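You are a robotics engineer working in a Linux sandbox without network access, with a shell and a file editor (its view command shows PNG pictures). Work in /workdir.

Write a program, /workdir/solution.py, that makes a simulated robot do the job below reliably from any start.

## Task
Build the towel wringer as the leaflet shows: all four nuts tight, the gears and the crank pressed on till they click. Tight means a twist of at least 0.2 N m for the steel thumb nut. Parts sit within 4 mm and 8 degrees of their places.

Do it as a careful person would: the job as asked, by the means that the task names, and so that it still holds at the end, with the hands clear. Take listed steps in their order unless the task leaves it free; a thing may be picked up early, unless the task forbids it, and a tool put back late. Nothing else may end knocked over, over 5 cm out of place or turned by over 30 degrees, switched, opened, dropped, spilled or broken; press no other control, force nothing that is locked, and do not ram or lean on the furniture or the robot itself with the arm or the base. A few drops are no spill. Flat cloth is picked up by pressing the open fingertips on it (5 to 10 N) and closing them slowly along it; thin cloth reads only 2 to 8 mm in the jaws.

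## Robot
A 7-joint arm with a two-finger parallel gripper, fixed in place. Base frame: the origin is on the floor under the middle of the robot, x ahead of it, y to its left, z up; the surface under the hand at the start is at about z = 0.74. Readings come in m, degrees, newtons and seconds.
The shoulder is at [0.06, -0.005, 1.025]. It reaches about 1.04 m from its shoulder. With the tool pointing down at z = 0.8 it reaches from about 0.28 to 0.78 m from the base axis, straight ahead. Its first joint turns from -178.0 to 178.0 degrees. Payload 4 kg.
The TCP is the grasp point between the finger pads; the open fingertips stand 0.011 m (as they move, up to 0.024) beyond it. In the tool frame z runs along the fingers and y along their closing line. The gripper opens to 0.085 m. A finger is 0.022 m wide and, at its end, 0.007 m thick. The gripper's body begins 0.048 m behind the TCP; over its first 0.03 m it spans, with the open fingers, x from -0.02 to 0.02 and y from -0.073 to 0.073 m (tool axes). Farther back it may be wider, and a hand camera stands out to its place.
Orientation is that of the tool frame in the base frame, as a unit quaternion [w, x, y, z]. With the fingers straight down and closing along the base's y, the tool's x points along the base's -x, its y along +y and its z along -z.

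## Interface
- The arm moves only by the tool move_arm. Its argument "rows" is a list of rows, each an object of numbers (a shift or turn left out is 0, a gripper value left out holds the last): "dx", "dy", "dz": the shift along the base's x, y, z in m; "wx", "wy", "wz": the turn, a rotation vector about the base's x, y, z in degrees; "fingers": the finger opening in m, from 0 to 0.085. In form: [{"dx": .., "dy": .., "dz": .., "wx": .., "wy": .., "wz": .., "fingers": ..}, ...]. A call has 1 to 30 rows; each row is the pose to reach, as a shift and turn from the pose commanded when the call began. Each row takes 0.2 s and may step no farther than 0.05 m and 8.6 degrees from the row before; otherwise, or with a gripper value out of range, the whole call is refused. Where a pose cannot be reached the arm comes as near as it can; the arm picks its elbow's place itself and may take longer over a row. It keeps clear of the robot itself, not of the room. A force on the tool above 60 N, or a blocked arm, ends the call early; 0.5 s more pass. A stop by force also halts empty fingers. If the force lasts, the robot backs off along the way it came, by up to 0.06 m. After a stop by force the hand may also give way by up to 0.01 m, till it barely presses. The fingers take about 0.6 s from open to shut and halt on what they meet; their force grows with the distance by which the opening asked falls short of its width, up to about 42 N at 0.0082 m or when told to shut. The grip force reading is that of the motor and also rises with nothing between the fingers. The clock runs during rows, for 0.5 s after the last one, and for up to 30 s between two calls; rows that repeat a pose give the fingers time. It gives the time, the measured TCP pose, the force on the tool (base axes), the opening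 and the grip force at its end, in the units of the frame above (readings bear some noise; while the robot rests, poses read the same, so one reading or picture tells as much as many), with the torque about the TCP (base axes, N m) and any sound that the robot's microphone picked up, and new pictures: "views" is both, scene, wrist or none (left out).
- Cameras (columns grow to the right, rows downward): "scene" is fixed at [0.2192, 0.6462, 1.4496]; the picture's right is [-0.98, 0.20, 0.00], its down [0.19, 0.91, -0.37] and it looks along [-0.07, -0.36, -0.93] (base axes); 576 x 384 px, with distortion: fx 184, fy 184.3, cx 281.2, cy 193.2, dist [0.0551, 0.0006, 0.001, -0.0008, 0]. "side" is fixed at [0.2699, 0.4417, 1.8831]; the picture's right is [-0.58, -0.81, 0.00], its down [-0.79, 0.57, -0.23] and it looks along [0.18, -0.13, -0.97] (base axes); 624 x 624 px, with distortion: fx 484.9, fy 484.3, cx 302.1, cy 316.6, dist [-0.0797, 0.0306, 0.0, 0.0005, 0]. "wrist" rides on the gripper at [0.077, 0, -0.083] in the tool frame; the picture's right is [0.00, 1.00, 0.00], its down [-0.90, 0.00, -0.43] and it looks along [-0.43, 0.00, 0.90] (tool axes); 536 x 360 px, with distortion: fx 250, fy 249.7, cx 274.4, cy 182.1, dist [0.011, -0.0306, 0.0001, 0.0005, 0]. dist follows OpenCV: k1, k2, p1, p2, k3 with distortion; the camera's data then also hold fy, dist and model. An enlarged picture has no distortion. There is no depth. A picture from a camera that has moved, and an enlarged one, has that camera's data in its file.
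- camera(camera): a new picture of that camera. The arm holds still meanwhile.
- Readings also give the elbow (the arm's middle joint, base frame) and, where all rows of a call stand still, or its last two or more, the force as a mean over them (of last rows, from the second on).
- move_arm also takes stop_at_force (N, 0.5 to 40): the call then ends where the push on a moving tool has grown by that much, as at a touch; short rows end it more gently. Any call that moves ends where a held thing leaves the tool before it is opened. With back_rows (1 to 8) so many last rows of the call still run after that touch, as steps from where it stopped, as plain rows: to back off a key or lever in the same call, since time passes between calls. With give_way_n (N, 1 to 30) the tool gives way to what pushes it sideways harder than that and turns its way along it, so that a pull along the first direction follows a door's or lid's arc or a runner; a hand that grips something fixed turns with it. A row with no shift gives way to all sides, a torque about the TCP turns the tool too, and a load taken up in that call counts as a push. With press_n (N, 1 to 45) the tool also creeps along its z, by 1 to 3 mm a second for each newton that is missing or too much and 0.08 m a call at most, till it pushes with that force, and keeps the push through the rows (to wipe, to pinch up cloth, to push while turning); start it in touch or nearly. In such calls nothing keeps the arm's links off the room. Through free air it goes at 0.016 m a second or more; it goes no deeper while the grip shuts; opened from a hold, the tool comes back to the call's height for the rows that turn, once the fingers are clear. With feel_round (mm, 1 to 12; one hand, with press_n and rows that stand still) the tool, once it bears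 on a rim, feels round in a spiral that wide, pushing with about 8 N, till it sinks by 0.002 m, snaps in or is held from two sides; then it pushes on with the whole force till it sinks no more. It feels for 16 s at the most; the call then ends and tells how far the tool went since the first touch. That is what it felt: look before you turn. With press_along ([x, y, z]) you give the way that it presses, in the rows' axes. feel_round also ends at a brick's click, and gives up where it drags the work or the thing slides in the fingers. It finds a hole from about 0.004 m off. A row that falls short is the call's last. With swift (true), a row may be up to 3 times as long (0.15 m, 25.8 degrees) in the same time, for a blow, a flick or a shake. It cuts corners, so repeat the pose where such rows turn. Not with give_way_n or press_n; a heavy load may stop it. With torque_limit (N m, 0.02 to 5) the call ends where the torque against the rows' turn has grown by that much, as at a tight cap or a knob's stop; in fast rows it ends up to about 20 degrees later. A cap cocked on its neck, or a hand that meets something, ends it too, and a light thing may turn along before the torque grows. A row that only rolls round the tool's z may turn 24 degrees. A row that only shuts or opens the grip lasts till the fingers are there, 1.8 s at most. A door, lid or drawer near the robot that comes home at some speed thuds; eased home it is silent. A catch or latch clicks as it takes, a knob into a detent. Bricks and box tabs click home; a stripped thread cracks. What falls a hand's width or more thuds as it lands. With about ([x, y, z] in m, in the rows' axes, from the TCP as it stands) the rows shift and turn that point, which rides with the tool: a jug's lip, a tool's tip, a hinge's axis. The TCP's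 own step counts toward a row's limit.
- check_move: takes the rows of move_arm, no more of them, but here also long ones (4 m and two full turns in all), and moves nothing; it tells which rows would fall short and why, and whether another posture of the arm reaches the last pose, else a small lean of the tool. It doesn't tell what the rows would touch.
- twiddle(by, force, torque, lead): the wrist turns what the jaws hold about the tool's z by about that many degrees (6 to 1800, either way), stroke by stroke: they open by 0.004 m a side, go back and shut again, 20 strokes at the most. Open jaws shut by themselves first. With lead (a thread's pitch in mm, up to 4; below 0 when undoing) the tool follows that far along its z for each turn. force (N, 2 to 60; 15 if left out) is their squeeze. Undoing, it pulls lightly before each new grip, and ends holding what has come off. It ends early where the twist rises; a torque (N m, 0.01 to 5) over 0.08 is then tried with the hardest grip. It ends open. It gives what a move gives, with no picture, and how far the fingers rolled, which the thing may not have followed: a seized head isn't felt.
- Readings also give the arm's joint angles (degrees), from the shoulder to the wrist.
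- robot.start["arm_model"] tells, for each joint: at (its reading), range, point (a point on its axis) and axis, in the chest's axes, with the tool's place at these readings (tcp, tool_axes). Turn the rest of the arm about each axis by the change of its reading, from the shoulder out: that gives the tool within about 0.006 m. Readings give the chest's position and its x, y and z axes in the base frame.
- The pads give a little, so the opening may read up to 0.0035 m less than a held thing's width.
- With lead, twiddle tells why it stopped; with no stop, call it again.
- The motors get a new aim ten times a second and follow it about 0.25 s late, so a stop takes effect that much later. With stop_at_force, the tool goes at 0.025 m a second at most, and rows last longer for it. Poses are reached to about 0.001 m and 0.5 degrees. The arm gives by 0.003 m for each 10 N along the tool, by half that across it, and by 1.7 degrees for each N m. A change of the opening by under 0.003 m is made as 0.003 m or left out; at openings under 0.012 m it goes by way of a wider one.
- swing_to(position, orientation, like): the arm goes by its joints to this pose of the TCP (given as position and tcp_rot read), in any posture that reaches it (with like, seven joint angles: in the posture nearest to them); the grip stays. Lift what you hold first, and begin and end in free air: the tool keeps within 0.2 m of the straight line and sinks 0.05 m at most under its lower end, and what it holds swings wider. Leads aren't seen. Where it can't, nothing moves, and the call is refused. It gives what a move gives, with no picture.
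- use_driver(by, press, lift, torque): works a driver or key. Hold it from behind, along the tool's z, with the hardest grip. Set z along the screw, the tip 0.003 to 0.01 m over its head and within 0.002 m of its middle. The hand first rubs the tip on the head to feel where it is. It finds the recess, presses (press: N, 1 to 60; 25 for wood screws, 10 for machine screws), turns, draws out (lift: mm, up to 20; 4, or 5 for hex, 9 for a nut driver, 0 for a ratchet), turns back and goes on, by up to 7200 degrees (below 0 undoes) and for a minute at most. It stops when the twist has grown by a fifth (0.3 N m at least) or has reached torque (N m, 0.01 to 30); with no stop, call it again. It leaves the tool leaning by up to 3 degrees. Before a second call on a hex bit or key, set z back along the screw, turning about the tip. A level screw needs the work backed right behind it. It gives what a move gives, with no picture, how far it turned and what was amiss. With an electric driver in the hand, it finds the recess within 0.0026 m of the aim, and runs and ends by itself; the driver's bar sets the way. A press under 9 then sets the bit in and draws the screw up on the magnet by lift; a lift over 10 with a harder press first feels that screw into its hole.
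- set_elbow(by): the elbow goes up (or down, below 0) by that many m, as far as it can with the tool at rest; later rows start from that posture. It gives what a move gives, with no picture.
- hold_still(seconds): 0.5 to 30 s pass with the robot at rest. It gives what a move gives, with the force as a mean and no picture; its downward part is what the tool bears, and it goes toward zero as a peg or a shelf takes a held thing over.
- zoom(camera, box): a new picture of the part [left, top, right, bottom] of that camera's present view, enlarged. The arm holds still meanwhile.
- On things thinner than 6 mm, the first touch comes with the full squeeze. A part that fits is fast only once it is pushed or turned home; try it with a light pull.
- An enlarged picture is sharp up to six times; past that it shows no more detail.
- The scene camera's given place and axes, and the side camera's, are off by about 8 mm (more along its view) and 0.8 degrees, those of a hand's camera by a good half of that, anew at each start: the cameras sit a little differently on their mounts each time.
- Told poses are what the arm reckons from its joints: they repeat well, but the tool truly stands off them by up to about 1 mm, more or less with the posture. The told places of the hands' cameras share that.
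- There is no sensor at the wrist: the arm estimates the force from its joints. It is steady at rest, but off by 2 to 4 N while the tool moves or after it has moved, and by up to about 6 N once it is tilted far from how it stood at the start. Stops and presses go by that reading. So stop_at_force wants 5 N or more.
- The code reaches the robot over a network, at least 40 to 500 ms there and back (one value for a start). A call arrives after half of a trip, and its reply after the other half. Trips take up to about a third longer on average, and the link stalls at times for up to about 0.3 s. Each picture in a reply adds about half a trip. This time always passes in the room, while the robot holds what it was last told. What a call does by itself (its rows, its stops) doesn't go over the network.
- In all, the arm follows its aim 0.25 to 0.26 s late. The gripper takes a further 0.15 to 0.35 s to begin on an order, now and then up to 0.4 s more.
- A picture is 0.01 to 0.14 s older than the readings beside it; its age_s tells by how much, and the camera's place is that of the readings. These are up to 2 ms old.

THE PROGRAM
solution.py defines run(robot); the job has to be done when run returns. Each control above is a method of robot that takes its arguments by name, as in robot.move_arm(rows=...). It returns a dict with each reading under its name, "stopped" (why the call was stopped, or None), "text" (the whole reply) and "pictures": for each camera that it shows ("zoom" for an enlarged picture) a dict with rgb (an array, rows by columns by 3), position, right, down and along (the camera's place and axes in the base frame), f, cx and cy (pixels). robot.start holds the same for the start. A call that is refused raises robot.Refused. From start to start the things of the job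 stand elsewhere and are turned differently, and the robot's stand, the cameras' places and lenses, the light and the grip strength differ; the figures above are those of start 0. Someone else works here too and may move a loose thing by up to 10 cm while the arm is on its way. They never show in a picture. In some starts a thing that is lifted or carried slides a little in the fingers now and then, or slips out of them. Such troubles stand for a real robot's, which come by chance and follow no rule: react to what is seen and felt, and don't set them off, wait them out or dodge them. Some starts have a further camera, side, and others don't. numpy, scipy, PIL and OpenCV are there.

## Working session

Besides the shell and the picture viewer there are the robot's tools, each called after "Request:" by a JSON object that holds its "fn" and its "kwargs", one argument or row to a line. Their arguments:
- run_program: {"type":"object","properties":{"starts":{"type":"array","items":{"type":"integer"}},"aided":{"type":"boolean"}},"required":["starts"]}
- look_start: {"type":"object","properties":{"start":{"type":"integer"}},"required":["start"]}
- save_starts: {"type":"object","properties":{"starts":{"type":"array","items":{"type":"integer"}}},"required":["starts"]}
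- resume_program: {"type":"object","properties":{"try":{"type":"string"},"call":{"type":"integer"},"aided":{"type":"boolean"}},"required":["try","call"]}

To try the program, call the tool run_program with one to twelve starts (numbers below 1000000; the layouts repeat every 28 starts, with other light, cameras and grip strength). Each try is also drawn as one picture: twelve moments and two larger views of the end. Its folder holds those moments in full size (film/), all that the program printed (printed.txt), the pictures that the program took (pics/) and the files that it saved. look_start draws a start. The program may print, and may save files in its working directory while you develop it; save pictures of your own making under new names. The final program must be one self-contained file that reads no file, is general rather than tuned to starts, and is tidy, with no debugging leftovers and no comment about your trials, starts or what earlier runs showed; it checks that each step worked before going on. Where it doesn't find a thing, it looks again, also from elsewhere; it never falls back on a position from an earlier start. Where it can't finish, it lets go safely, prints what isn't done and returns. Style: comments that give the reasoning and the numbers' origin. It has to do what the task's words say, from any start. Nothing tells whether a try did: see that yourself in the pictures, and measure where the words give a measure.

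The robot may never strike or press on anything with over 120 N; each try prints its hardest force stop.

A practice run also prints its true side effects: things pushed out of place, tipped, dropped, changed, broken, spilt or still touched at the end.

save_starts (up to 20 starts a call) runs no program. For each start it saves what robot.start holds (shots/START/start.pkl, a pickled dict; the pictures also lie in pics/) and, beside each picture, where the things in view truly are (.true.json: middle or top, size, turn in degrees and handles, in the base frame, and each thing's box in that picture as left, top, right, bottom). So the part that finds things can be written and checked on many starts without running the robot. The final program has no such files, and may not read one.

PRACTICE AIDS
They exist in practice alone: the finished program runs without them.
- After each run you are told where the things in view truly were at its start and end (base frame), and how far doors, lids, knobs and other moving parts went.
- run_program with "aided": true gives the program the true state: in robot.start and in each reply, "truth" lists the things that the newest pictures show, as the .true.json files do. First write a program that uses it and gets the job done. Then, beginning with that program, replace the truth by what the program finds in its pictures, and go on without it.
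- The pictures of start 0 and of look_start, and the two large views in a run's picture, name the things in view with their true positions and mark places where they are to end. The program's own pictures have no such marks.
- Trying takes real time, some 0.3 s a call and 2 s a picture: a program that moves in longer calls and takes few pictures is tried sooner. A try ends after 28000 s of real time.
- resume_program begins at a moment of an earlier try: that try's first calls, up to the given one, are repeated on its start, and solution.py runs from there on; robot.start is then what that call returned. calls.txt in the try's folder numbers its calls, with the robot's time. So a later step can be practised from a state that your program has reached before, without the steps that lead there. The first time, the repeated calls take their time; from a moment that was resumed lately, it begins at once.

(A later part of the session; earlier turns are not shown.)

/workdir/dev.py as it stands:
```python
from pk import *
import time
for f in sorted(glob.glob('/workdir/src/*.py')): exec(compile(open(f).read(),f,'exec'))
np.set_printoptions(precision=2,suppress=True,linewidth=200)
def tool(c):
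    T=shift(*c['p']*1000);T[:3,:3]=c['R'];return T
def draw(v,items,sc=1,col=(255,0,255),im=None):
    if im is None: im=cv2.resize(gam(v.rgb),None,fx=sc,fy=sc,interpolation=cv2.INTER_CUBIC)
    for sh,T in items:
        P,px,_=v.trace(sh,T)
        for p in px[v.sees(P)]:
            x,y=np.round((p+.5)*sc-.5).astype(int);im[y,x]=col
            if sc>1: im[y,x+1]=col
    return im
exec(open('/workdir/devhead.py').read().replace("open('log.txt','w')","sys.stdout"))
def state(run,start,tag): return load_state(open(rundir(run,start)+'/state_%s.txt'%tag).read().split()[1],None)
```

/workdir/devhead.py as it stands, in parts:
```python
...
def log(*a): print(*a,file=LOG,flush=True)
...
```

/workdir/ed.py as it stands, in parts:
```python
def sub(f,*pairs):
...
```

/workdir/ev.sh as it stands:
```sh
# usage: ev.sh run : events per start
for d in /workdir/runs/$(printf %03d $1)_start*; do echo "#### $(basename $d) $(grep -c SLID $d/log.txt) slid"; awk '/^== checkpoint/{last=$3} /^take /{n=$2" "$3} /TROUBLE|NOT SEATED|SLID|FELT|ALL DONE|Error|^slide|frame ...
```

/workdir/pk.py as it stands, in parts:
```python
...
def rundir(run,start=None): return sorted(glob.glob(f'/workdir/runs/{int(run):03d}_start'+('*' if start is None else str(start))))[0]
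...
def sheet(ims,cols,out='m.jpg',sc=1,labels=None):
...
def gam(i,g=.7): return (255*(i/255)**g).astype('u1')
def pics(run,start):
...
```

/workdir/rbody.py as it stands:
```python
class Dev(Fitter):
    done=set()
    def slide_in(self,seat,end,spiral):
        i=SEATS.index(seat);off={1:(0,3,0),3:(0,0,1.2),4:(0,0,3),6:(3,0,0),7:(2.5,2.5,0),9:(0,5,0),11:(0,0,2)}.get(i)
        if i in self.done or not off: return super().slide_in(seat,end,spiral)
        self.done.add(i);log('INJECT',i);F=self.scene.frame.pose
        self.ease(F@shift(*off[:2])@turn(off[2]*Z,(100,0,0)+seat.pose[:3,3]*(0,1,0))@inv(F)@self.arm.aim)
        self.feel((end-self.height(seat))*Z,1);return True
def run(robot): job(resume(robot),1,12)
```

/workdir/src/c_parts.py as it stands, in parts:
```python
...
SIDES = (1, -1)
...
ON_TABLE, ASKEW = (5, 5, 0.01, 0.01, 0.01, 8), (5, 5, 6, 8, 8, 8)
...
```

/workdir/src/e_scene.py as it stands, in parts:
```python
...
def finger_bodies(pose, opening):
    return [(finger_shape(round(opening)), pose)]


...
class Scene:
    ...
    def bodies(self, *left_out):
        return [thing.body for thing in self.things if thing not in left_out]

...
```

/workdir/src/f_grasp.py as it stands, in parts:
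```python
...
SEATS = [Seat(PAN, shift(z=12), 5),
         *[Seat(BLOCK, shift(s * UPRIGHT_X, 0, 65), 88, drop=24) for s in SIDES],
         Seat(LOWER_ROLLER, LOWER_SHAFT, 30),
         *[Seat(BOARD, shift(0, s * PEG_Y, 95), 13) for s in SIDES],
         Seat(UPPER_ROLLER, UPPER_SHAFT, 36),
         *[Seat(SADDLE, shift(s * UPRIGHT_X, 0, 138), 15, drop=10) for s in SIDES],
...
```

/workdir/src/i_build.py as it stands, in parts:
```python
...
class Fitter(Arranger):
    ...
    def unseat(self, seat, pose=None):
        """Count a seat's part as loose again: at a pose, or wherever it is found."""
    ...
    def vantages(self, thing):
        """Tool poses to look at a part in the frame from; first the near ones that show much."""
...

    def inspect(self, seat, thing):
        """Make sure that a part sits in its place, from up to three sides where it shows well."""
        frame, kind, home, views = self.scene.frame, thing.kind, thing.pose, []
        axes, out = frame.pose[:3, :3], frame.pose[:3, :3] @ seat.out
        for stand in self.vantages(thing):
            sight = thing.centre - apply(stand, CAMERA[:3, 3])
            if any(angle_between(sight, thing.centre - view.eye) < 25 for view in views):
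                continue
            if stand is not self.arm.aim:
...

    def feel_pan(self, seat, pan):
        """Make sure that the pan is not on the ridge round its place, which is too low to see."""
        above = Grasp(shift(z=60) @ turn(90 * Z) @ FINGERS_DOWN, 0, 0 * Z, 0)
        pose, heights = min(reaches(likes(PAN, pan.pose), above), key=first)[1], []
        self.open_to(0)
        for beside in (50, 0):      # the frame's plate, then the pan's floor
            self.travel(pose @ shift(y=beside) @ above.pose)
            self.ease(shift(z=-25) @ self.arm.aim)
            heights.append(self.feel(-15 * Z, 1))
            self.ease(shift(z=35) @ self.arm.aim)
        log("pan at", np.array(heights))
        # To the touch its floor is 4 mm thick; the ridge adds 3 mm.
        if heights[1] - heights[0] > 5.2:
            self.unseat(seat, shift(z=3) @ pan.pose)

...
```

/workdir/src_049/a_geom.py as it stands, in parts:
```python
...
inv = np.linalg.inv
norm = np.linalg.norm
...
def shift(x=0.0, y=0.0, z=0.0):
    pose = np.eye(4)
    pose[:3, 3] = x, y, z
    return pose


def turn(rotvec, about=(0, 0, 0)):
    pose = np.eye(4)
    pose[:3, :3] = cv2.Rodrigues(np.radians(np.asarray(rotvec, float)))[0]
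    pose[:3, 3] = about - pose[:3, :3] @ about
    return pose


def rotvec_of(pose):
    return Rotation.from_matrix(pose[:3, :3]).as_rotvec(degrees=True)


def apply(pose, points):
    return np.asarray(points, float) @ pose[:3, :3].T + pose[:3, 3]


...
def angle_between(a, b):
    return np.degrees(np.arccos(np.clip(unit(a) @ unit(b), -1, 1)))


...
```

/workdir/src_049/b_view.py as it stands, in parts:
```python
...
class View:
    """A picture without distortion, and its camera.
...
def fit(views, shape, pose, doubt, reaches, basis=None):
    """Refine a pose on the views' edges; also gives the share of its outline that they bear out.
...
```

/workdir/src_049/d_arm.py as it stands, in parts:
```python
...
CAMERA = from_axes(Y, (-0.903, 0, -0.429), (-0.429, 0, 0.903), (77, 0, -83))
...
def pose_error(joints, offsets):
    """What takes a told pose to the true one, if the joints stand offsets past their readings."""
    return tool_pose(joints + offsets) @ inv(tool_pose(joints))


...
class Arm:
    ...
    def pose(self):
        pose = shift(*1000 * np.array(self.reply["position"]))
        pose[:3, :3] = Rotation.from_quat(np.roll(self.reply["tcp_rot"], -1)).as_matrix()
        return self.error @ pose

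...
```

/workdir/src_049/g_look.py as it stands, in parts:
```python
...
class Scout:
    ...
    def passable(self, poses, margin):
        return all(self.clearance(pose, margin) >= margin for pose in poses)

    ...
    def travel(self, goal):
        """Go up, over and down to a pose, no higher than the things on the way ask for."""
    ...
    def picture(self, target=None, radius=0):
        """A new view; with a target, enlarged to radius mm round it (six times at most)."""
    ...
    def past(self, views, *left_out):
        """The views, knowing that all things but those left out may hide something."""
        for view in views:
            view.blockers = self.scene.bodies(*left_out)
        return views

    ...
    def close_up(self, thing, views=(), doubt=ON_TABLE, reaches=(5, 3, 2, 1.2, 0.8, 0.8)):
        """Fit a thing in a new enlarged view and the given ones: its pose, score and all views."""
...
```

```bash
cd /workdir && sh ev.sh 63; grep -nE 'INJECT|NOT SEATED|checkpoint|TROUBLE' runs/063_start166/log.txt | cut -c1-150; tail -12 runs/063_start166/log.txt | cut -c1-200
```

```text
#### 063_start166 0 slid
  62 >handy (bearing block) NOT SEATED [10.58 0.03 83.26] [ -2.3 -50.58 0.22] 0.6853978626463729
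  63 >handy (bearing block) TROUBLE it is not in its place
  388 >s5 (upper roller) NOT SEATED [-0.44 -2.58 14.28] [-9.93 0.44 0.12] 0.7089294984839715
  389 >s5 (upper roller) TROUBLE it is not in its place
  570 >s8 (spring 0.2) NOT SEATED [-7.22 1.94 1.4 ] [ 7.63 41.44 -2.63] 0.5174798509262982
  571 >s8 (spring 0.2) TROUBLE it is not in its place
  707 >s11 (bridge 1.3) ALL DONE
1:== checkpoint handy call 122 real 0
35:INJECT 1
62:NOT SEATED [10.58  0.03 83.26] [ -2.3  -50.58   0.22] 0.6853978626463729
63:TROUBLE it is not in its place
144:== checkpoint s1 call 210 real 183
193:== checkpoint s2 call 239 real 229
228:INJECT 3
238:== checkpoint s3 call 267 real 274
275:INJECT 4
284:== checkpoint s4 call 296 real 318
332:== checkpoint s5 call 325 real 362
369:INJECT 6
388:NOT SEATED [-0.44 -2.58 14.28] [-9.93  0.44  0.12] 0.7089294984839715
389:TROUBLE it is not in its place
432:== checkpoint s6 call 386 real 454
466:INJECT 7
475:== checkpoint s7 call 412 real 494
518:== checkpoint s8 call 437 real 532
551:INJECT 9
570:NOT SEATED [-7.22  1.94  1.4 ] [ 7.63 41.44 -2.63] 0.5174798509262982
571:TROUBLE it is not in its place
615:== checkpoint s9 call 494 real 627
658:== checkpoint s10 call 519 real 673
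694:INJECT 11
703:== checkpoint s11 call 547 real 719
  #543 move_arm {'rows': 27, 'stop_at_force': 7} t 1145.5 [500.3 120.7 962.1] F [0.9, 0.5, -2.3] w 31.9 31.8 q [14, 24, -2, 92, 1, 64, 74] stopped in row 9: the force on the tool changed by as much as
  #544 move_arm {'rows': 13, 'stop_at_force': 7} t 1146.8 [500.3 120.8 962. ] F [-0.5, 0.4, -1.5] w 31.9 31.6 q [14, 24, -2, 92, 1, 64, 74] stopped in row 4: the force on the tool changed by as much a
feel [ -0.    -0.   -25.79] left 22.5
  #545 move_arm {'rows': 1} t 1148.0 [499.5 120.4 961.7] F [-1.1, 1.0, 0.3] w 40.5 0.1 q [14, 24, -2, 92, 1, 64, 73]  {'mean force': [-0.96, 1.01, -0.5]}
  #546 move_arm {'rows': 4, 'stop_at_force': 15} t 1150.6 [ 499.6  120.3 1006.6] F [-1.2, 1.5, 0.0] w 40.5 0.1 q [14, 22, -2, 87, 1, 71, 74]  
  #547 zoom pic 120
close_up bridge [501.18  93.93 921.9 ] [-1.27  0.81  1.55] [-0.3  -0.03  0.29] 0.44 0.99
== checkpoint s11 call 547 real 719
route 1 266.2414742612699
  #548 swing_to {'like': [15.31, 13.98, 0.0, 85.43, 0.0, 66.8, -0.0]} t 1155.6 [ 528.8  128.6 1081.2] F [-1.7, 0.7, -1.4] w 40.5 0.1 q [17, 14, 2, 85, -1, 67, 1]  
  #549 camera pic 121
ALL DONE
```

View /workdir/runs/063_start166/film.png

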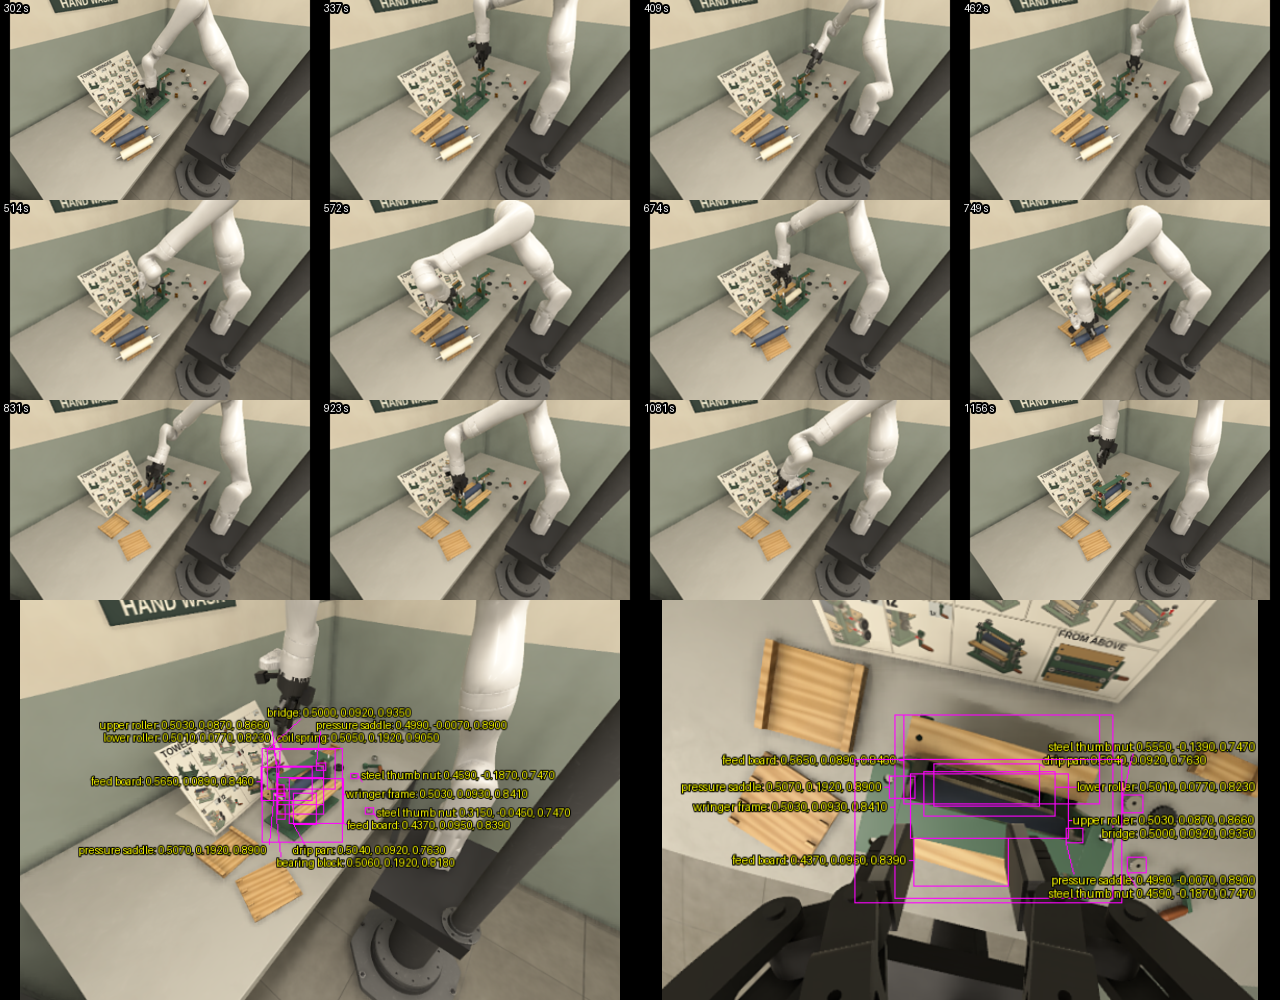

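```bash
cd /workdir && sed -n 275,284p runs/063_start166/log.txt | cut -c1-170; for k in 'drip pan' 'bearing block' 'lower roller' 'feed board' 'upper roller' 'pressure saddle' spring bridge gear crank; do echo "$k: $(for d in runs/060_start* runs/050_start* runs/048_start*; do grep -B1 '^== checkpoint s' $d/log.txt | grep "^close_up $k" | awk '{print $(NF-1)}'; done | sort -n | tr '\n' ' ')"; done; ls runs/060_start166/pics | wc -l
```

```text
INJECT 4
  #291 move_arm {'rows': 2, 'stop_at_force': 15} t 666.1 [565.  107.3 870.7] F [2.1, 1.0, 0.0] w 44.0 31.6 q [5, 37, -2, 89, -11, 53, 90]  
  #292 move_arm {'rows': 20, 'stop_at_force': 7} t 668.8 [564.7 107.  866.6] F [1.3, 1.4, -0.1] w 44.0 31.6 q [5, 37, -2, 89, -11, 53, 90] stopped in row 11: the force on
  #293 move_arm {'rows': 9, 'stop_at_force': 7} t 670.2 [565.  107.3 865.7] F [1.7, 1.4, -1.3] w 44.0 32.1 q [4, 38, -2, 89, -11, 53, 90] stopped in row 4: the force on t
feel [ -0.    -0.   -18.04] left 13.4
  #294 move_arm {'rows': 1} t 671.4 [563.6 107.5 866.9] F [-1.2, 1.0, 0.6] w 51.9 0.0 q [5, 38, -2, 89, -11, 54, 90]  {'mean force': [-0.13, 1.17, -0.05]}
  #295 move_arm {'rows': 4, 'stop_at_force': 15} t 674.0 [563.2 107.3 911.5] F [-1.2, 1.5, -0.2] w 51.9 0.0 q [5, 34, -2, 86, -10, 60, 89]  
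  #296 zoom pic 44
close_up feed board [565.63  90.63 837.22] [-2.25  0.63  1.87] [ 0.63 -0.05  1.87] 0.55 1.00
== checkpoint s4 call 296 real 318
drip pan: 0.47 0.47 0.50 0.51 0.51 0.51 0.52 0.52 0.53 0.54 0.54 0.56 0.57 0.57 0.57 0.58 0.58 0.59 0.60 0.62 0.62 0.62 0.66 
bearing block: 0.71 0.71 0.72 0.72 0.72 0.72 0.72 0.73 0.73 0.73 0.73 0.73 0.73 0.73 0.73 0.73 0.74 0.74 0.74 0.75 0.75 0.75 0.76 0.76 0.76 0.76 0.76 0.76 0.76 0.76 0.76 0.76 0.76 0.77 0.77 0.77 0.77 0.77 0.77 0.77 0.78 0.78 0.78 0.78 0.78 0.79 0.79 0.79 0.79 0.79 0.79 0.79 0.79 0.79 0.79 0.79 0.79 0.80 0.80 0.80 0.80 0.80 0.80 0.80 0.80 0.80 0.81 0.81 0.81 0.81 
lower roller: 0.69 0.71 0.73 0.73 0.75 0.75 0.75 0.76 0.76 0.76 0.77 0.77 0.77 0.77 0.77 0.77 0.78 0.78 0.78 0.79 0.79 0.80 0.80 0.81 0.81 0.81 0.82 0.82 0.82 0.82 0.83 0.83 0.83 0.84 0.86 
feed board: 0.74 0.76 0.77 0.77 0.77 0.78 0.78 0.78 0.79 0.80 0.80 0.80 0.81 0.81 0.81 0.81 0.81 0.82 0.82 0.82 0.82 0.82 0.82 0.82 0.83 0.83 0.83 0.83 0.83 0.83 0.83 0.83 0.84 0.84 0.84 0.84 0.84 0.84 0.84 0.84 0.84 0.85 0.85 0.85 0.85 0.85 0.85 0.85 0.85 0.85 0.85 0.85 0.86 0.86 0.86 0.86 0.86 0.86 0.86 0.86 0.86 0.87 0.87 0.87 0.87 0.87 0.88 0.88 0.88 0.88 
upper roller: 0.58 0.58 0.58 0.60 0.61 0.61 0.63 0.63 0.64 0.65 0.65 0.68 0.68 0.68 0.68 0.69 0.69 0.69 0.70 0.71 0.71 0.72 0.72 0.73 0.74 0.74 0.75 0.75 0.76 0.76 0.76 0.77 0.77 0.78 0.78 
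pressure saddle: 0.60 0.62 0.63 0.65 0.65 0.66 0.66 0.66 0.66 0.66 0.67 0.67 0.67 0.68 0.68 0.68 0.69 0.69 0.69 0.69 0.69 0.70 0.70 0.70 0.70 0.71 0.71 0.71 0.71 0.71 0.71 0.72 0.72 0.72 0.72 0.72 0.72 0.72 0.72 0.72 0.72 0.73 0.73 0.73 0.73 0.73 0.73 0.74 0.74 0.74 0.74 0.74 0.75 0.75 0.75 0.75 0.75 0.75 0.75 0.75 0.76 0.76 0.76 0.76 0.76 0.78 0.78 0.79 0.80 
spring: 0.57 0.58 0.62 0.63 0.64 0.64 0.65 0.65 0.66 0.66 0.67 0.67 0.67 0.69 0.69 0.69 0.69 0.70 0.70 0.70 0.71 0.71 0.71 0.72 0.72 0.73 0.73 0.73 0.74 0.74 0.74 0.74 0.75 0.75 0.75 0.75 0.75 0.75 0.76 0.76 0.77 0.77 0.77 0.77 0.77 0.78 0.78 0.78 0.78 0.78 0.78 0.78 0.78 0.79 0.79 0.79 0.79 0.79 0.79 0.79 0.80 0.80 0.80 0.80 0.81 0.81 0.81 0.81 
bridge: 0.69 0.71 0.72 0.74 0.74 0.75 0.75 0.75 0.76 0.76 0.77 0.77 0.77 0.78 0.78 0.78 0.78 0.79 0.79 0.79 0.79 0.79 0.80 0.80 0.80 0.80 0.80 0.80 0.80 0.80 0.81 0.81 0.82 0.86 
gear: 0.31 0.32 0.33 0.33 0.33 0.33 0.34 0.34 0.34 0.34 0.35 0.35 0.35 0.35 0.35 0.35 0.36 0.36 0.36 0.36 0.36 0.36 0.37 0.37 0.37 0.37 0.37 0.37 0.38 0.38 0.38 0.38 0.38 0.38 0.38 0.39 0.39 0.39 0.39 0.39 0.39 0.40 0.40 0.40 0.40 0.40 0.40 0.41 0.41 0.41 0.41 0.41 0.41 0.41 0.41 0.42 0.42 0.42 0.42 0.42 0.42 0.42 0.43 0.44 0.44 0.46 
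crank: 0.66 0.68 0.68 0.69 0.69 0.70 0.71 0.72 0.72 0.72 0.73 0.73 0.74 0.74 0.74 0.75 0.75 0.75 0.76 0.76 0.76 0.76 0.76 0.77 0.77 0.78 0.78 0.78 0.78 0.79 0.80 
416
```

```bash
cd /workdir && cat > t.py <<'E'
exec(open('dev.py').read())
import re
def test(run,start,seats):
    P=pics(run,start);L=open(rundir(run,start)+'/log.txt').read().split('\n')
    for i in seats:
        ks=[k for k,l in enumerate(L) if l.startswith('== checkpoint s%d '%i)]
        if not ks: continue
        k=ks[0]
        while not L[k].startswith('close_up'):k-=1
        n=int(L[k-1].split()[-1]);s0=float(L[k].split()[-2])
        w=state(run,start,'s%d'%i);sc=w.scene;seat=SEATS[i];th=w.filled[seat];kind=th.kind
        c=P[n];c['rgb']=c['rgb'];v=View(c,w.white,w.mount,pose_error(c['q'],w.arm.offsets));v.hand=finger_bodies(tool(c),c['width']*1e3);v.blockers=sc.bodies(th)
        home=th.pose;axes=sc.frame.pose[:3,:3];out=axes@seat.out
        lies = [(up, 0 * X) for up in range(0, seat.entry + 4, 3)]
        if kind.small: lies += [(seat.entry - 3, by * axis) for by in range(-75, 76, 15) for axis in (X, Y)]
        else: lies += [(up, s * np.degrees(up / 90) * Y) for up in range(3, 20, 3) for s in SIDES]
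        gs=[shift(*up * out) @ turn(axes @ tilt, th.centre) @ home for up, tilt in lies]
        R=[fit([v],kind.shape,g,ASKEW,(5,3,2,1.2)) for g in gs]
        ok=lambda p:norm((p-home)[:3,3])<3.8 and norm(rotvec_of(p@inv(home)))<6
        a=max([s for p,s in R if ok(p)],default=0);p,b=max([(p,s) for p,s in R if not ok(p)],key=second)
        print(start,kind.name[:9],'%.2f %.2f out %.2f  d %.2f'%(s0,a,b,b-s0),(inv(sc.frame.pose)@(p-home))[:3,3].round(1),(axes.T@rotvec_of(p@inv(home))).round(0))
test(63,166,(4,11))
for s in range(164,176): test(60,s,(0,1,3,4,6,7,9,11,16,18))
E
time python t.py > d1.txt; head -2 d1.txt; tail -n+3 d1.txt | sort -k2,2 -k1,1 | awk '{for(i=1;i<=NF;i++) if($i=="d") d=$(i+1); if(d>-0.1) print}'
```

```text
166 feed boar 0.55 0.00 out 0.86  d 0.31 [-0.2 -2.9  6.6] [0. 3. 2.]
166 bridge 0.44 0.00 out 0.81  d 0.37 [ 0.2 -2.6 11.2] [-0.  6.  1.]
164 drip pan 0.56 0.63 out 0.59  d 0.03 [-1.4 -0.   3.9] [0. 3. 0.]
165 drip pan 0.52 0.00 out 0.53  d 0.01 [-1.4  2.8 17. ] [14.  1. -0.]
166 drip pan 0.56 0.00 out 0.54  d -0.02 [-2.1  0.4  3.4] [7. 0. 0.]
167 drip pan 0.52 0.00 out 0.56  d 0.04 [-0.6  2.4 16.7] [11.  0. -1.]
168 drip pan 0.49 0.52 out 0.50  d 0.01 [5.  1.9 8. ] [ 9.  0. -1.]
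169 drip pan 0.55 0.00 out 0.57  d 0.02 [1.1 1.5 4. ] [6. 0. 0.]
170 drip pan 0.55 0.00 out 0.52  d -0.03 [-0.6  1.4  3.6] [7. 1. 0.]
171 drip pan 0.60 0.71 out 0.57  d -0.03 [ 0.2 -2.4  7.6] [-8.  1. -0.]
172 drip pan 0.55 0.53 out 0.55  d 0.00 [-0.3  1.   1.8] [ 6. -0.  0.]
173 drip pan 0.61 0.00 out 0.58  d -0.03 [-2.3  0.9  2.3] [ 6.  0. -0.]
174 drip pan 0.54 0.62 out 0.51  d -0.03 [-1.4  0.9  3.9] [ 4. -4.  1.]
175 drip pan 0.67 0.68 out 0.61  d -0.06 [0.9 1.4 9.8] [ 3. -2.  0.]
165 feed boar 0.85 0.85 out 0.79  d -0.06 [-0.3 -0.5  2.9] [-6. -0. -0.]
166 feed boar 0.87 0.87 out 0.83  d -0.04 [0.7 1.1 1.8] [ 6. -0.  0.]
172 feed boar 0.88 0.88 out 0.82  d -0.06 [-0.7  1.1  1.8] [ 6.  0. -0.]
174 feed boar 0.84 0.85 out 0.76  d -0.08 [-2.9 -0.7  3.3] [-4. -0. -0.]
164 gear 0.42 0.40 out 0.38  d -0.04 [ 6.9 -0.2 -0.8] [-0.  3.  0.]
165 gear 0.33 0.35 out 0.36  d 0.03 [ 6.4 -0.4 -0.3] [-0.  4.  0.]
166 gear 0.37 0.38 out 0.39  d 0.02 [ 6.  -0.6  0.1] [0. 4. 0.]
167 gear 0.40 0.40 out 0.35  d -0.05 [ 6.1 -0.  -0.3] [-0.  4.  0.]
168 gear 0.37 0.39 out 0.35  d -0.02 [ 8.7 -0.1  0.6] [0. 6. 0.]
169 gear 0.35 0.38 out 0.32  d -0.03 [ 5.  -0.7  0.1] [-0. -5.  1.]
170 gear 0.38 0.39 out 0.40  d 0.02 [ 6.7 -0.1  0.5] [-0.  4.  0.]
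171 gear 0.41 0.42 out 0.35  d -0.06 [ 5.7 -1.2 -0. ] [0. 3. 1.]
173 gear 0.41 0.42 out 0.39  d -0.02 [ 5.1  0.6 -0.8] [-0.  2. -1.]
174 gear 0.35 0.36 out 0.36  d 0.01 [ 6.5 -0.5  0.5] [-0.  5.  1.]
175 gear 0.33 0.35 out 0.24  d -0.09 [35.5  4.2 -7.3] [ -3. -62.   5.]
165 pressure  0.65 0.67 out 0.56  d -0.09 [-0.9  1.7  2.2] [10.  3. -0.]
168 pressure  0.66 0.70 out 0.57  d -0.09 [0.8 0.8 1.7] [ 7. -6. -0.]
165 spring 0.72 0.73 out 0.69  d -0.03 [ 0.5 -5.5  0.5] [-11.  -2.   0.]
166 spring 0.66 0.71 out 0.72  d 0.06 [-2.5  5.3  2.4] [12.  6.  1.]
167 spring 0.73 0.75 out 0.64  d -0.09 [-1.  -5.3  1.3] [-9.  2. -0.]
169 spring 0.63 0.66 out 0.66  d 0.03 [ 3.4 -2.1 -1.1] [ 1. -7.  0.]
170 spring 0.77 0.70 out 0.70  d -0.07 [ 0.1 -2.  -1. ] [-6.  1.  0.]
172 spring 0.58 0.00 out 0.67  d 0.09 [ 0.1 -2.8 -3.8] [-13.   1.  -0.]
173 spring 0.67 0.73 out 0.73  d 0.06 [-0.1  1.  -3.8] [-1.  1. -0.]
real	1m35.575s
user	1m50.081s
sys	0m0.200s
```

```bash
cd /workdir && python - <<'E'
from ed import sub
sub('i_',("    def inspect(self, seat, thing):","    def feel_pan"),'''    def stuck_pose(self, seat, thing, views):
        """A part's best pose and its support, if it may have stuck anywhere on its way in."""
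        kind, axes = thing.kind, self.scene.frame.pose[:3, :3]
        lies = [(up, 0 * X) for up in range(0, seat.entry + 4, 3)]
        # A small part may also have toppled where that way begins, and a long one hang by one end.
        if kind.small:
            lies += [(seat.entry - 3, by * axis) for by in range(-75, 76, 15) for axis in (X, Y)]
        else:
            lies += [(up, s * np.degrees(up / 90) * Y) for up in range(3, 20, 3) for s in SIDES]
        guesses = [shift(*up * axes @ seat.out) @ turn(axes @ tilt, thing.centre) @ thing.pose
                   for up, tilt in lies]
        return max((fit(self.past(views, thing), kind.shape, guess, ASKEW, (5, 3, 2, 1.2))
                    for guess in guesses), key=second)

    def inspect(self, seat, thing):
        """Make sure that a part sits in its place, from up to three sides where it shows well."""
        kind, home, views = thing.kind, thing.pose, []
        halfway = self.scene.frame.pose[:3, :3] @ seat.out * seat.entry / 2
        for stand in self.vantages(thing):
            sight = thing.centre - apply(stand, CAMERA[:3, 3])
            if any(angle_between(sight, thing.centre - view.eye) < 25 for view in views):
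                continue
            if stand is not self.arm.aim:
                if not self.passable([stand], 20):
                    continue
                self.travel(stand)
            pose, support, seen = self.close_up(thing, (), (1, 1, 2, 1, 1, 1),
                                                (3, 2, 1.2, 0.8, 0.8))
            # By chance, a wrong pose can have up to 0.1 more support than the true one.
            best = support > max(kind.sure, self.stuck_pose(seat, thing, seen)[1] - 0.18)
            # The task allows 4 mm and 8 degrees.
            if best and norm((pose - home)[:3, 3]) < 3.8 and norm(rotvec_of(pose @ inv(home))) < 6:
                return
            views.append(self.picture(thing.centre + halfway,
                                      kind.shape.radius + norm(halfway) + 6))
            if len(views) == 3:
                break
        pose, support = self.stuck_pose(seat, thing, views)
        log("NOT SEATED", (pose - home)[:3, 3], rotvec_of(pose @ inv(home)), support)
        self.unseat(seat, pose if support > kind.sure else None)

''')
E
awk 'length>100' src/i_build.py | grep -v 'log('; python res.py 63 166 s3; sed -i 's/job(resume(robot),1,12)/job(resume(robot),4,12)/; s/7:(2.5,2.5,0)/7:(3.5,4,0)/; s/6:(3,0,0),//; s/9:(0,5,0),/10:(7,0,0),/' rbody.py; python res.py 63 166 s3
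```

```text
063_start166 267
063_start166 267
```

Request:
{"fn": "resume_program", "kwargs": {
  "try": "063_start166",
  "call": 267
}}

```text
start 166: the program ran to its end; ended at 1713 s after 592 calls; force stops 0; side effects: none; picture: runs/064_start166/film.png
truly, at the start (base frame, m): wringer frame middle [0.503, 0.093, 0.841], turned -92.0 degrees; drip pan middle [0.352, 0.093, 0.751], turned -87.0 degrees; bearing block middle [0.546, -0.446, 0.753], turned -106.0 degrees; pressure saddle middle [0.331, -0.244, 0.752], turned -72.0 degrees; coil spring middle [0.485, -0.069, 0.753], turned 155.0 degrees; bearing block middle [0.412, -0.097, 0.753], turned 33.0 degrees; pressure saddle middle [0.475, -0.403, 0.752], turned -67.0 degrees; coil spring middle [0.307, -0.387, 0.753], turned -80.0 degrees; lower roller middle [0.35, 0.385, 0.768], turned 161.0 degrees; upper roller middle [0.429, 0.367, 0.768], turned 160.0 degrees; feed board middle [0.537, 0.37, 0.762], turned -90.0 degrees; feed board middle [0.613, 0.37, 0.762], turned -90.0 degrees; bridge middle [0.645, -0.269, 0.762], turned -94.0 degrees; steel thumb nut middle [0.555, -0.139, 0.747], turned 75.0 degrees; steel thumb nut middle [0.459, -0.187, 0.747], turned 35.0 degrees; steel thumb nut middle [0.315, -0.045, 0.747], turned 164.0 degrees
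truly, at the end (base frame, m): wringer frame middle [0.503, 0.093, 0.841], turned -92.0 degrees; drip pan middle [0.504, 0.092, 0.763], turned 88.0 degrees; bearing block middle [0.498, -0.008, 0.818], turned 88.0 degrees; pressure saddle middle [0.507, 0.193, 0.89], turned -92.0 degrees; coil spring middle [0.459, 0.163, 0.851], turned -114.0 degrees; bearing block middle [0.506, 0.192, 0.818], turned 88.0 degrees; pressure saddle middle [0.499, -0.007, 0.89], turned -92.0 degrees; coil spring middle [0.499, -0.007, 0.905], turned -53.0 degrees; lower roller middle [0.501, 0.076, 0.823], turned 178.0 degrees; upper roller middle [0.503, 0.088, 0.866], turned 178.0 degrees; feed board middle [0.568, 0.089, 0.839], turned 88.0 degrees; feed board middle [0.437, 0.095, 0.839], turned -92.0 degrees; bridge middle [0.645, -0.269, 0.762], turned -94.0 degrees; steel thumb nut middle [0.555, -0.139, 0.747], turned 75.0 degrees; steel thumb nut middle [0.459, -0.187, 0.747], turned 35.0 degrees; steel thumb nut middle [0.315, -0.045, 0.747], turned 164.0 degrees
```

```bash
cd /workdir && grep -nE 'INJECT|NOT SEATED|checkpoint|TROUBLE|^lie|^take|^stopover|Error|Trouble' runs/064_start166/log.txt | cut -c1-150; grep -n '^close_up spring' runs/064_start166/log.txt | tail -n+5 | head -14| cut -c1-150
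```

```text
1:take feed board 1.1 [536.13 370.84 762.35] [17.56  0.   17.82] [ 0.17  0.   -0.98] 14.0 0
37:INJECT 4
55:NOT SEATED [-3.43 -0.14  6.74] [ 3.71 -0.41  2.21] 0.8569836513965614
56:TROUBLE it is not in its place
57:take feed board 0.9 [564.19  89.75 846.08] [17.56  0.   17.82] [ 0.17  0.   -0.98] 14.0 0
105:== checkpoint s4 call 333 real 105
106:take feed board 1.3 [612.35 370.6  762.35] [17.56  0.   17.82] [ 0.17  0.   -0.98] 14.0 0
153:== checkpoint s5 call 362 real 149
154:take upper roller 3.1 [428.39 366.52 767.95] [-15.03   0.     0.  ] [1. 0. 0.] 14.0 0
201:== checkpoint s6 call 391 real 195
202:take pressure saddle 0.6 [ 474.85 -402.55  752.35] [ 0.    0.   31.35] [ 0.  0. -1.] 14.0 6
235:INJECT 7
254:NOT SEATED [ 8.09 -2.47  9.23] [  1.9  -45.47  -9.79] 0.6970223585528796
255:TROUBLE it is not in its place
256:take pressure saddle 3.7 [498.54  -9.55 896.  ] [  0.   -12.52  30.99] [ 0.    0.5  -0.87] 14.0 6
301:== checkpoint s7 call 451 real 288
302:take pressure saddle 1.0 [ 330.84 -242.63  752.35] [ 0.    0.   31.35] [ 0.  0. -1.] 14.0 6
342:== checkpoint s8 call 474 real 323
343:take spring 0.2 [ 306.71 -386.07  753.35] [ 0.    0.   34.25] [ 0.  0. -1.] 14.0 0
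386:== checkpoint s9 call 499 real 366
387:take spring 1.1 [484.29 -68.37 753.35] [  0.   -10.62  31.4 ] [ 0.    0.5  -0.87] 14.0 0
420:INJECT 10
440:NOT SEATED [ 0.44 16.28 13.78] [80.22 -3.34  0.49] 0.40790550511007345
461:lie [0.56 0.49 0.49 0.47 0.45 0.45 0.45 0.42] 0.5628679224719464 [ -1.    -0.    -0.05 758.07]
496:lie [0.58 0.57 0.57 0.57 0.56 0.55 0.55 0.54] 0.5757031804887307 [ -1.    -0.     0.   851.85]
497:TROUBLE it is not in its place
517:lie [0.5 0.5 0.5 0.5 0.5 0.5 0.5 0.5] 0.4863799882307312 [ -1.   -0.   -0.1 853.7]
533:lie [0.51 0.51 0.51 0.51 0.51 0.51 0.51 0.51] 0.5057735170751749 [ -1.    -0.    -0.1  853.43]
549:lie [0.42 0.39 0.38 0.38 0.37 0.35 0.33 0.3 ] 0.3322770423669479 [ -1.    -0.     0.   749.05]
565:lie [0.35 0.35 0.35 0.35 0.35 0.35 0.34 0.33] 0.3502032368515478 [ -0.74   0.64   0.21 881.35]
581:lie [0.44 0.33 0.32 0.31 0.31 0.3  0.3  0.27] 0.43680479115730036 [ -0.99   0.01   0.14 879.74]
582:TROUBLE the hand can't get a fitting grip on it
601:lie [0.46 0.38 0.37 0.37 0.36 0.36 0.36 0.34] 0.4602164132317524 [ -1.    0.   -0.  764.9]
617:lie [0.5 0.5 0.5 0.5 0.5 0.5 0.5 0.5] 0.502173416140795 [ -0.99   0.11   0.09 850.42]
633:lie [0.52 0.51 0.51 0.51 0.51 0.51 0.51 0.51] 0.5168187474469447 [ -0.99   0.     0.1  850.99]
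649:lie [0.45] 0.45364469564554416 [ -0.26   0.2    0.94 764.43]
668:lie [0.36 0.35 0.35 0.35 0.34 0.34 0.34 0.34] 0.362135771848805 [ -0.98  -0.01   0.18 879.84]
684:lie [0.4  0.31 0.3  0.29 0.28 0.28 0.28 0.27] 0.3973196300163853 [ -0.99   0.01   0.1  879.87]
692:lie [0.36] 0.3591528533381842 [ -0.14   0.14   0.98 885.67]
693:TROUBLE the hand can't get a fitting grip on it
712:lie [0.5 0.5 0.5 0.5 0.5 0.5 0.5 0.5] 0.49179721318507813 [ -0.99  -0.    -0.1  853.4 ]
728:lie [0.55 0.52 0.52 0.52 0.52 0.52 0.52 0.52] 0.5500195446792642 [ -1.     0.     0.01 850.63]
729:TROUBLE the hand can't get a fitting grip on it
748:lie [0.38] 0.3844497244546156 [ -0.34  -0.08   0.94 758.73]
764:lie [0.5  0.5  0.47 0.47 0.43 0.41 0.39 0.36] 0.40843115445843037 [ -0.99   0.    -0.11 853.72]
783:lie [0.49 0.49 0.39 0.37 0.33 0.33 0.33 0.33] 0.33430125909941794 [ -1.     0.     0.08 851.18]
799:lie [0.36 0.35 0.35 0.35 0.35 0.35 0.35 0.35] 0.36185848625718037 [ -0.99  -0.01   0.16 883.14]
800:TROUBLE the hand can't get a fitting grip on it
819:lie [0.52 0.51 0.51 0.51 0.51 0.51 0.51 0.51] 0.5215609326474433 [ -0.99   0.     0.1  850.88]
820:TROUBLE the hand can't get a fitting grip on it
839:lie [0.52 0.51 0.51 0.51 0.51 0.51 0.51 0.51] 0.5176556220243629 [ -0.99   0.     0.1  850.75]
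855:lie [0.51 0.51 0.51 0.51 0.51 0.51 0.51 0.51] 0.4880974476764765 [ -1.     0.     0.1  850.93]
871:lie [0.44 0.4 ] 0.4395105722278739 [ -0.29   0.16   0.94 757.35]
890:lie [0.49 0.44 0.3  0.29 0.29 0.29 0.29 0.29] 0.24092709449206412 [ -1.     0.    -0.   749.05]
906:lie [0.35 0.34 0.34 0.34 0.34 0.34 0.34 0.34] 0.34354623907807785 [ -1.     0.    -0.01 879.21]
922:lie [0.4  0.32 0.31 0.31 0.31 0.31 0.31 0.31] 0.4014436407688274 [ -1.     0.     0.07 880.99]
923:TROUBLE the hand can't get a fitting grip on it
942:lie [0.45 0.41 0.41 0.4  0.36 0.36 0.36 0.36] 0.45265031294149255 [ -1.     0.01   0.   765.96]
958:lie [0.52 0.51 0.51 0.51 0.51 0.51 0.51 0.51] 0.5208386077776991 [ -1.     0.     0.01 850.85]
959:TROUBLE the hand can't get a fitting grip on it
962:    w.persist(w.build_in,SEATS[i]);checkpoint(w,'s%d'%i)
970:    raise Trouble("the hand can't get a fitting grip on it")
971:<run_path>.Trouble: the hand can't get a fitting grip on it
399:close_up spring [484.42 -67.85 740.35] [-0.06  0.17  0.  ] [-0.    0.    0.04] 0.62 0.69
428:close_up spring [505.92 193.52 892.75] [0.11 0.34 0.4 ] [-0.71 -0.06  0.  ] 0.26 0.00
434:close_up spring [505.52 192.69 892.72] [-0.3  -0.49  0.37] [ 0.02 -0.11 -0.  ] 0.13 0.00
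438:close_up spring [505.36 193.46 892.11] [-0.45  0.28 -0.24] [-0.12  0.75 -0.  ] 0.26 0.00
449:close_up spring [425.98 155.02 764.85] [-1.79  1.55  1.11] [ 0.19 -0.    1.45] 0.66 0.30
452:close_up spring [426.02 154.99 764.83] [ 0.04 -0.03 -0.03] [ 0.13 -0.05  0.24] 0.66 0.30
456:close_up spring [426.02 154.98 764.82] [ 0.   -0.01 -0.01] [ 0.04 -0.02  0.04] 0.66 0.30
460:close_up spring [422.53 156.54 758.07] [-3.49  1.57 -6.75] [ 0.27 -0.31 -2.9 ] 0.61 0.30
491:close_up spring [469.3  158.64 847.45] [-1.1   0.82 -3.98] [0.79 1.74 0.37] 0.61 0.77
495:close_up spring [470.44 157.78 851.85] [ 1.15 -0.86  4.39] [-0.84 -1.92 -0.04] 0.63 0.80
504:close_up spring [468.9  158.47 844.9 ] [-1.43  0.47 -5.42] [-0.18 -0.38 -0.76] 0.62 0.79
507:close_up spring [469.77 158.32 847.29] [ 0.88 -0.15  2.39] [-0.83 -1.87  0.38] 0.61 0.79
511:close_up spring [469.77 158.36 847.36] [-0.    0.04  0.06] [0.12 0.29 0.14] 0.56 0.77
516:close_up spring [469.88 158.43 848.47] [0.11 0.07 1.11] [ 0.14  0.3  -0.27] 0.54 0.76
```

```bash
cd /workdir && sed -n '488,496p' runs/064_start166/log.txt | cut -c1-100; cat > t.py <<'E'
exec(open('dev.py').read())
P=pics(64,166);L=open(rundir(64,166)+'/log.txt').read().split('\n')
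ns=[int(L[k-2].split()[-1]) for k in (491,495,511,516)]
sheet([gam(P[n]['rgb']) for n in ns],2)
E
python t.py; sed -n 140,320p src/f_grasp.py
```

```text
route 1 326.62921089147744
  #568 swing_to {'like': [12.09, 13.96, 0.0, 84.43, 0.12, 70.57, 0.0]} t 1180.0 [ 521.3   98.6 1084.
  #569 zoom pic 99
close_up spring [469.3  158.64 847.45] [-1.1   0.82 -3.98] [0.79 1.74 0.37] 0.61 0.77
route 1 343.4642182534094
  #570 swing_to {'like': [56.08, 14.14, 0.0, 84.16, 0.26, 70.81, -0.42]} t 1182.9 [ 325.   391.7 108
  #571 zoom pic 100
close_up spring [470.44 157.78 851.85] [ 1.15 -0.86  4.39] [-0.84 -1.92 -0.04] 0.63 0.80
lie [0.58 0.57 0.57 0.57 0.56 0.55 0.55 0.54] 0.5757031804887307 [ -1.    -0.     0.   851.85]
            tight = 10 - gap(hand, scene.obstacles(thing), 10)
            yield (effort + (14 - play) / 8 + tight / 6 + abs(skew) / 2 + 2 * blind,
                   Station(pose, inv(pose) @ tool, play, 0))


def places_of(scene, thing, grasp, reached, seat):
    """(effort, Station) for those of the reached poses at which the fingers can leave a thing."""
    out, entry = (scene.frame.pose[:3, :3] @ seat.out, seat.entry) if seat else (Z, 10)
    drops = range(0, seat.drop + 1, 2) if seat else [0]
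    for (effort, pose), drop in itertools.product(reached, drops):
        held = shift(z=drop) @ pose
        play = finger_play(scene, thing, held, held @ grasp.pose, grasp.width, (entry + 30) * out,
                           plays=[8])
        if play:
            lined_up = shift(*(entry + 8) * out) @ pose
            blind = bool(seat) and scene.screens(thing, lined_up, lined_up @ grasp.pose)
            yield effort + drop / 12 + 2 * blind, Station(pose, grasp.pose, play, drop)


def plan_move(scene, thing, start, goal, seat=None):
    """The best Plan to take a thing from start to goal (its seat, or a place on the table)."""
    kind = thing.kind
    starts, goals = likes(kind, start), likes(kind, goal)
    options = []
    for grasp in GRASPS[kind]:
        # A nut is turned about the tool's z; the crank is pushed on by its hub.
        if seat and (kind is NUT and grasp.pose[2, 2] > -0.999 or kind is CRANK and grasp.point[0]):
            continue
        picks = reaches(starts, grasp)
        places = picks and reaches(goals, grasp)
        if places:
            options.append((grasp.cost + picks[0][0] + places[0][0], grasp, picks, places))
    best = None
    for hope, grasp, picks, places in sorted(options, key=first):
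        if best and hope > best.cost - 0.2:
            break
        pick = min(itertools.islice(picks_of(scene, thing, grasp, picks), 3),
                   key=first, default=None)
        place = pick and next(places_of(scene, thing, grasp, places, seat), None)
        if place and (not best or grasp.cost + pick[0] + place[0] < best.cost):
            best = Plan(grasp.cost + pick[0] + place[0], thing, grasp, pick[1], place[1])
    return best


def free_spots(scene, thing):
    """Spots in easy reach with the most room round them. Amid the kit, there is surely table."""
    spots = np.array([around_shoulder(bearing, radius, scene.table)
                      for bearing in range(-88, 89, 4) for radius in range(400, 641, 30)])
    spots = spots[depth_in(scene.extent, spots) > 15]
    room = np.min([shape.distance(apply(inv(pose), spots + height * Z)) - height / 2
                   for shape, pose in scene.obstacles(thing) for height in (5, 90)], axis=0)
    merit = np.minimum(room, thing.kind.shape.radius + 50) - norm(spots - thing.centre, axis=1) / 25
    chosen = []
    for spot in spots[np.argsort(-merit)]:
        if all(norm(spot - other) > 55 for other in chosen):
            chosen.append(spot)
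    return chosen[:5]


def stopovers(scene, thing, rests):
    """Poses in which a thing can be put down, the handiest first."""
    kind = thing.kind
    for spot, rest in itertools.product(free_spots(scene, thing), rests):
        period = (kind.period or 1) if abs(rest[2, 2]) > 0.99 else 360
        for yaw in range(0, period, 45):
            pose = (shift(*spot) @ turn((from_shoulder(spot)[0] + yaw) * Z)
                    @ shift(*-apply(rest, kind.shape.centre)[:2]) @ rest)
            if gap([(kind.shape, pose)], scene.obstacles(thing)) > 12:
                yield pose


def plan_stopover(scene, thing, seat):
    """A Plan that puts a thing down where it can be gripped anew for its seat, or None."""
    kind = thing.kind

    def by_way_of(rests, onward):
        # The cheapest of the first few stopovers that lead on, and the costs from ten that do.
        options, costs = [], []
        for pose in stopovers(scene, thing, rests):
            cost = onward(pose)
            if cost < np.inf:
                costs.append((cost, pose))
                plan = plan_move(scene, thing, thing.pose, pose)
                options += [(plan.cost + cost, plan)] if plan else []
            if len(options) == 6 or options and len(costs) >= 16:
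                break
        return min(options, key=first, default=(0, None))[1], sorted(costs[:10], key=first)

    def cost_of(start, goal, seat=None):
        plan = plan_move(scene, thing, start, goal, seat)
        return plan.cost if plan else np.inf

    def cost_to_seat(pose):
        return cost_of(pose, scene.frame.pose @ seat.pose, seat)

    def cost_by_lasts(pose):
        costs = (cost + cost_of(pose, last) for cost, last in lasts)
        return next(filter(np.isfinite, costs), np.inf)

    plan, lasts = by_way_of([kind.rests[len(kind.laid) - 1]], cost_to_seat)
    # What lies on its head, or with its top away from the robot, is stood up in two goes. A gear
    # takes one, since it is put on as it stands on its edge.
    on_a_side = [rest for rest in kind.rests if abs(rest[2, 2]) < 0.1]
    return plan or by_way_of(on_a_side, cost_to_seat if kind is GEAR else cost_by_lasts)[0]


# The frame is slid by a grip across both posts of one upright, with the palm above its studs.
FRAME_GRASP = Grasp(shift(UPRIGHT_X, 0, 164) @ FINGERS_DOWN, 72, np.array([UPRIGHT_X, 0, 150]), 0)
# Drawn sideways there, a plate that bears on its corners turns about this point by itself. A turn
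# about any other point takes a torque that wrings the posts out of the fingers.
PIVOT = -130 * X
# The room that the wringer takes once it is built; nothing could be lifted from under its boards.
BUILT = Shape([slab(125, 92, 0, 200)], step=10)


def handy(scene, pose, spare):
    """Whether nuts, gears and crank can be put on a frame at this pose, give or take spare mm."""
    def reached(tools):
        postures = (posture(shift(*way) @ tool) for tool in tools
                    for way in spare * np.array([X, -X, Y, -Y]))
        return all(joints is not None and joints[3] > 20 for joints in postures)

    def pushes(places, slants):
        # places are the ends of the push as the frame's (x, z); slants are the tool's (dip, spin).
        for dip, spin in slants:
            tools = [pose @ shift(out, 0, height) @ turn(spin * X) @ turn(-dip * Y)
                     @ from_axes(Z, Y, -X, 22 * X) for out, height in places]
            if reached(tools) and scene.room(hand_bodies(tools[0], 52), *scene.things) > 10:
                return True
        return False

    crank = [(CRANK.rough, pose @ shift(out) @ SEATS[-1].pose) for out in (0, 45)]
    return (reached(shift(*at) @ turn(from_shoulder(at)[0] * Z) @ FINGERS_DOWN
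                    for at in apply(pose, [(*stud, 255) for stud in STUDS]))
            and pushes(((180, 82), (118, 82), (160, 126)), ((30, 0), (30, 25), (30, -25)))
            and pushes(((182, 82), (135, 82)), ((30, 0), (45, 0)))
            and scene.room(crank, *scene.things) > 5 + spare / 8)


def frame_grip(way):
    """The handier tool pose, in the frame's axes, for sliding it through some poses; or None."""
    options = []
    for roll in (0, 180):
        grip = FRAME_GRASP.pose @ turn(roll * Z)
        path = [posture(pose @ shift(z=up) @ grip) for pose in way for up in (0, 70)]
        if all(joints is not None for joints in path) and np.ptp(path, axis=0).max() < 180:
            options.append((max(map(strain, path)), grip))
    return min(options, key=first, default=(0, None))[1]


def plan_slide(scene):
    """The least slide that makes the frame handy: its poses, and the loose things in its way.

    Held by one end, it is drawn lengthways, turned, and drawn again. The poses have that end at +x.
    """
    frame, best = scene.frame, None
    riding = [thing for thing in scene.things if thing is frame or thing.built_in is not None]
    small = [thing for thing in scene.things if thing.kind.small and thing not in riding]
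    options = [((abs(pull) + abs(more)) / 50 + abs(angle) / 20, start, pull, angle, more)
               for start in likes(FRAME, frame.pose) for pull in range(-80, 201, 20)
               for angle in range(-60, 61, 5) for more in range(-90, 91, 30)]
    for cost, start, pull, angle, more in sorted(options, key=first):
        if best and cost > best[0]:
            break
        end = start @ shift(pull) @ turn(angle * Z, PIVOT) @ shift(more)
        if (depth_in(scene.extent, apply(end, np.outer(SIDES, UPRIGHT_X * X))).min() < -20
                or not any(handy(scene, pose, 12) for pose in likes(FRAME, end))):
            continue
        way = [start @ shift(a * pull) @ turn(b * angle * Z, PIVOT) @ shift(c * more)
               for a, b, c in np.clip((np.arange(13)[:, None] - (0, 4, 10)) / (4, 6, 2), 0, 1)]
        bodies = [(FRAME.rough, pose) for pose in way] + [(BUILT, end)]
        if frame_grip(way) is not None and gap(bodies, scene.obstacles(*riding, *small)) > 10:
            blocking = [thing for thing in small if gap(bodies, [thing.body]) < 14]
            if not best or cost + 2 * len(blocking) < best[0]:
                best = cost + 2 * len(blocking), way, blocking
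    if not best:
        raise Trouble("there is no room to bring the frame within reach")
    return best[1:]
```

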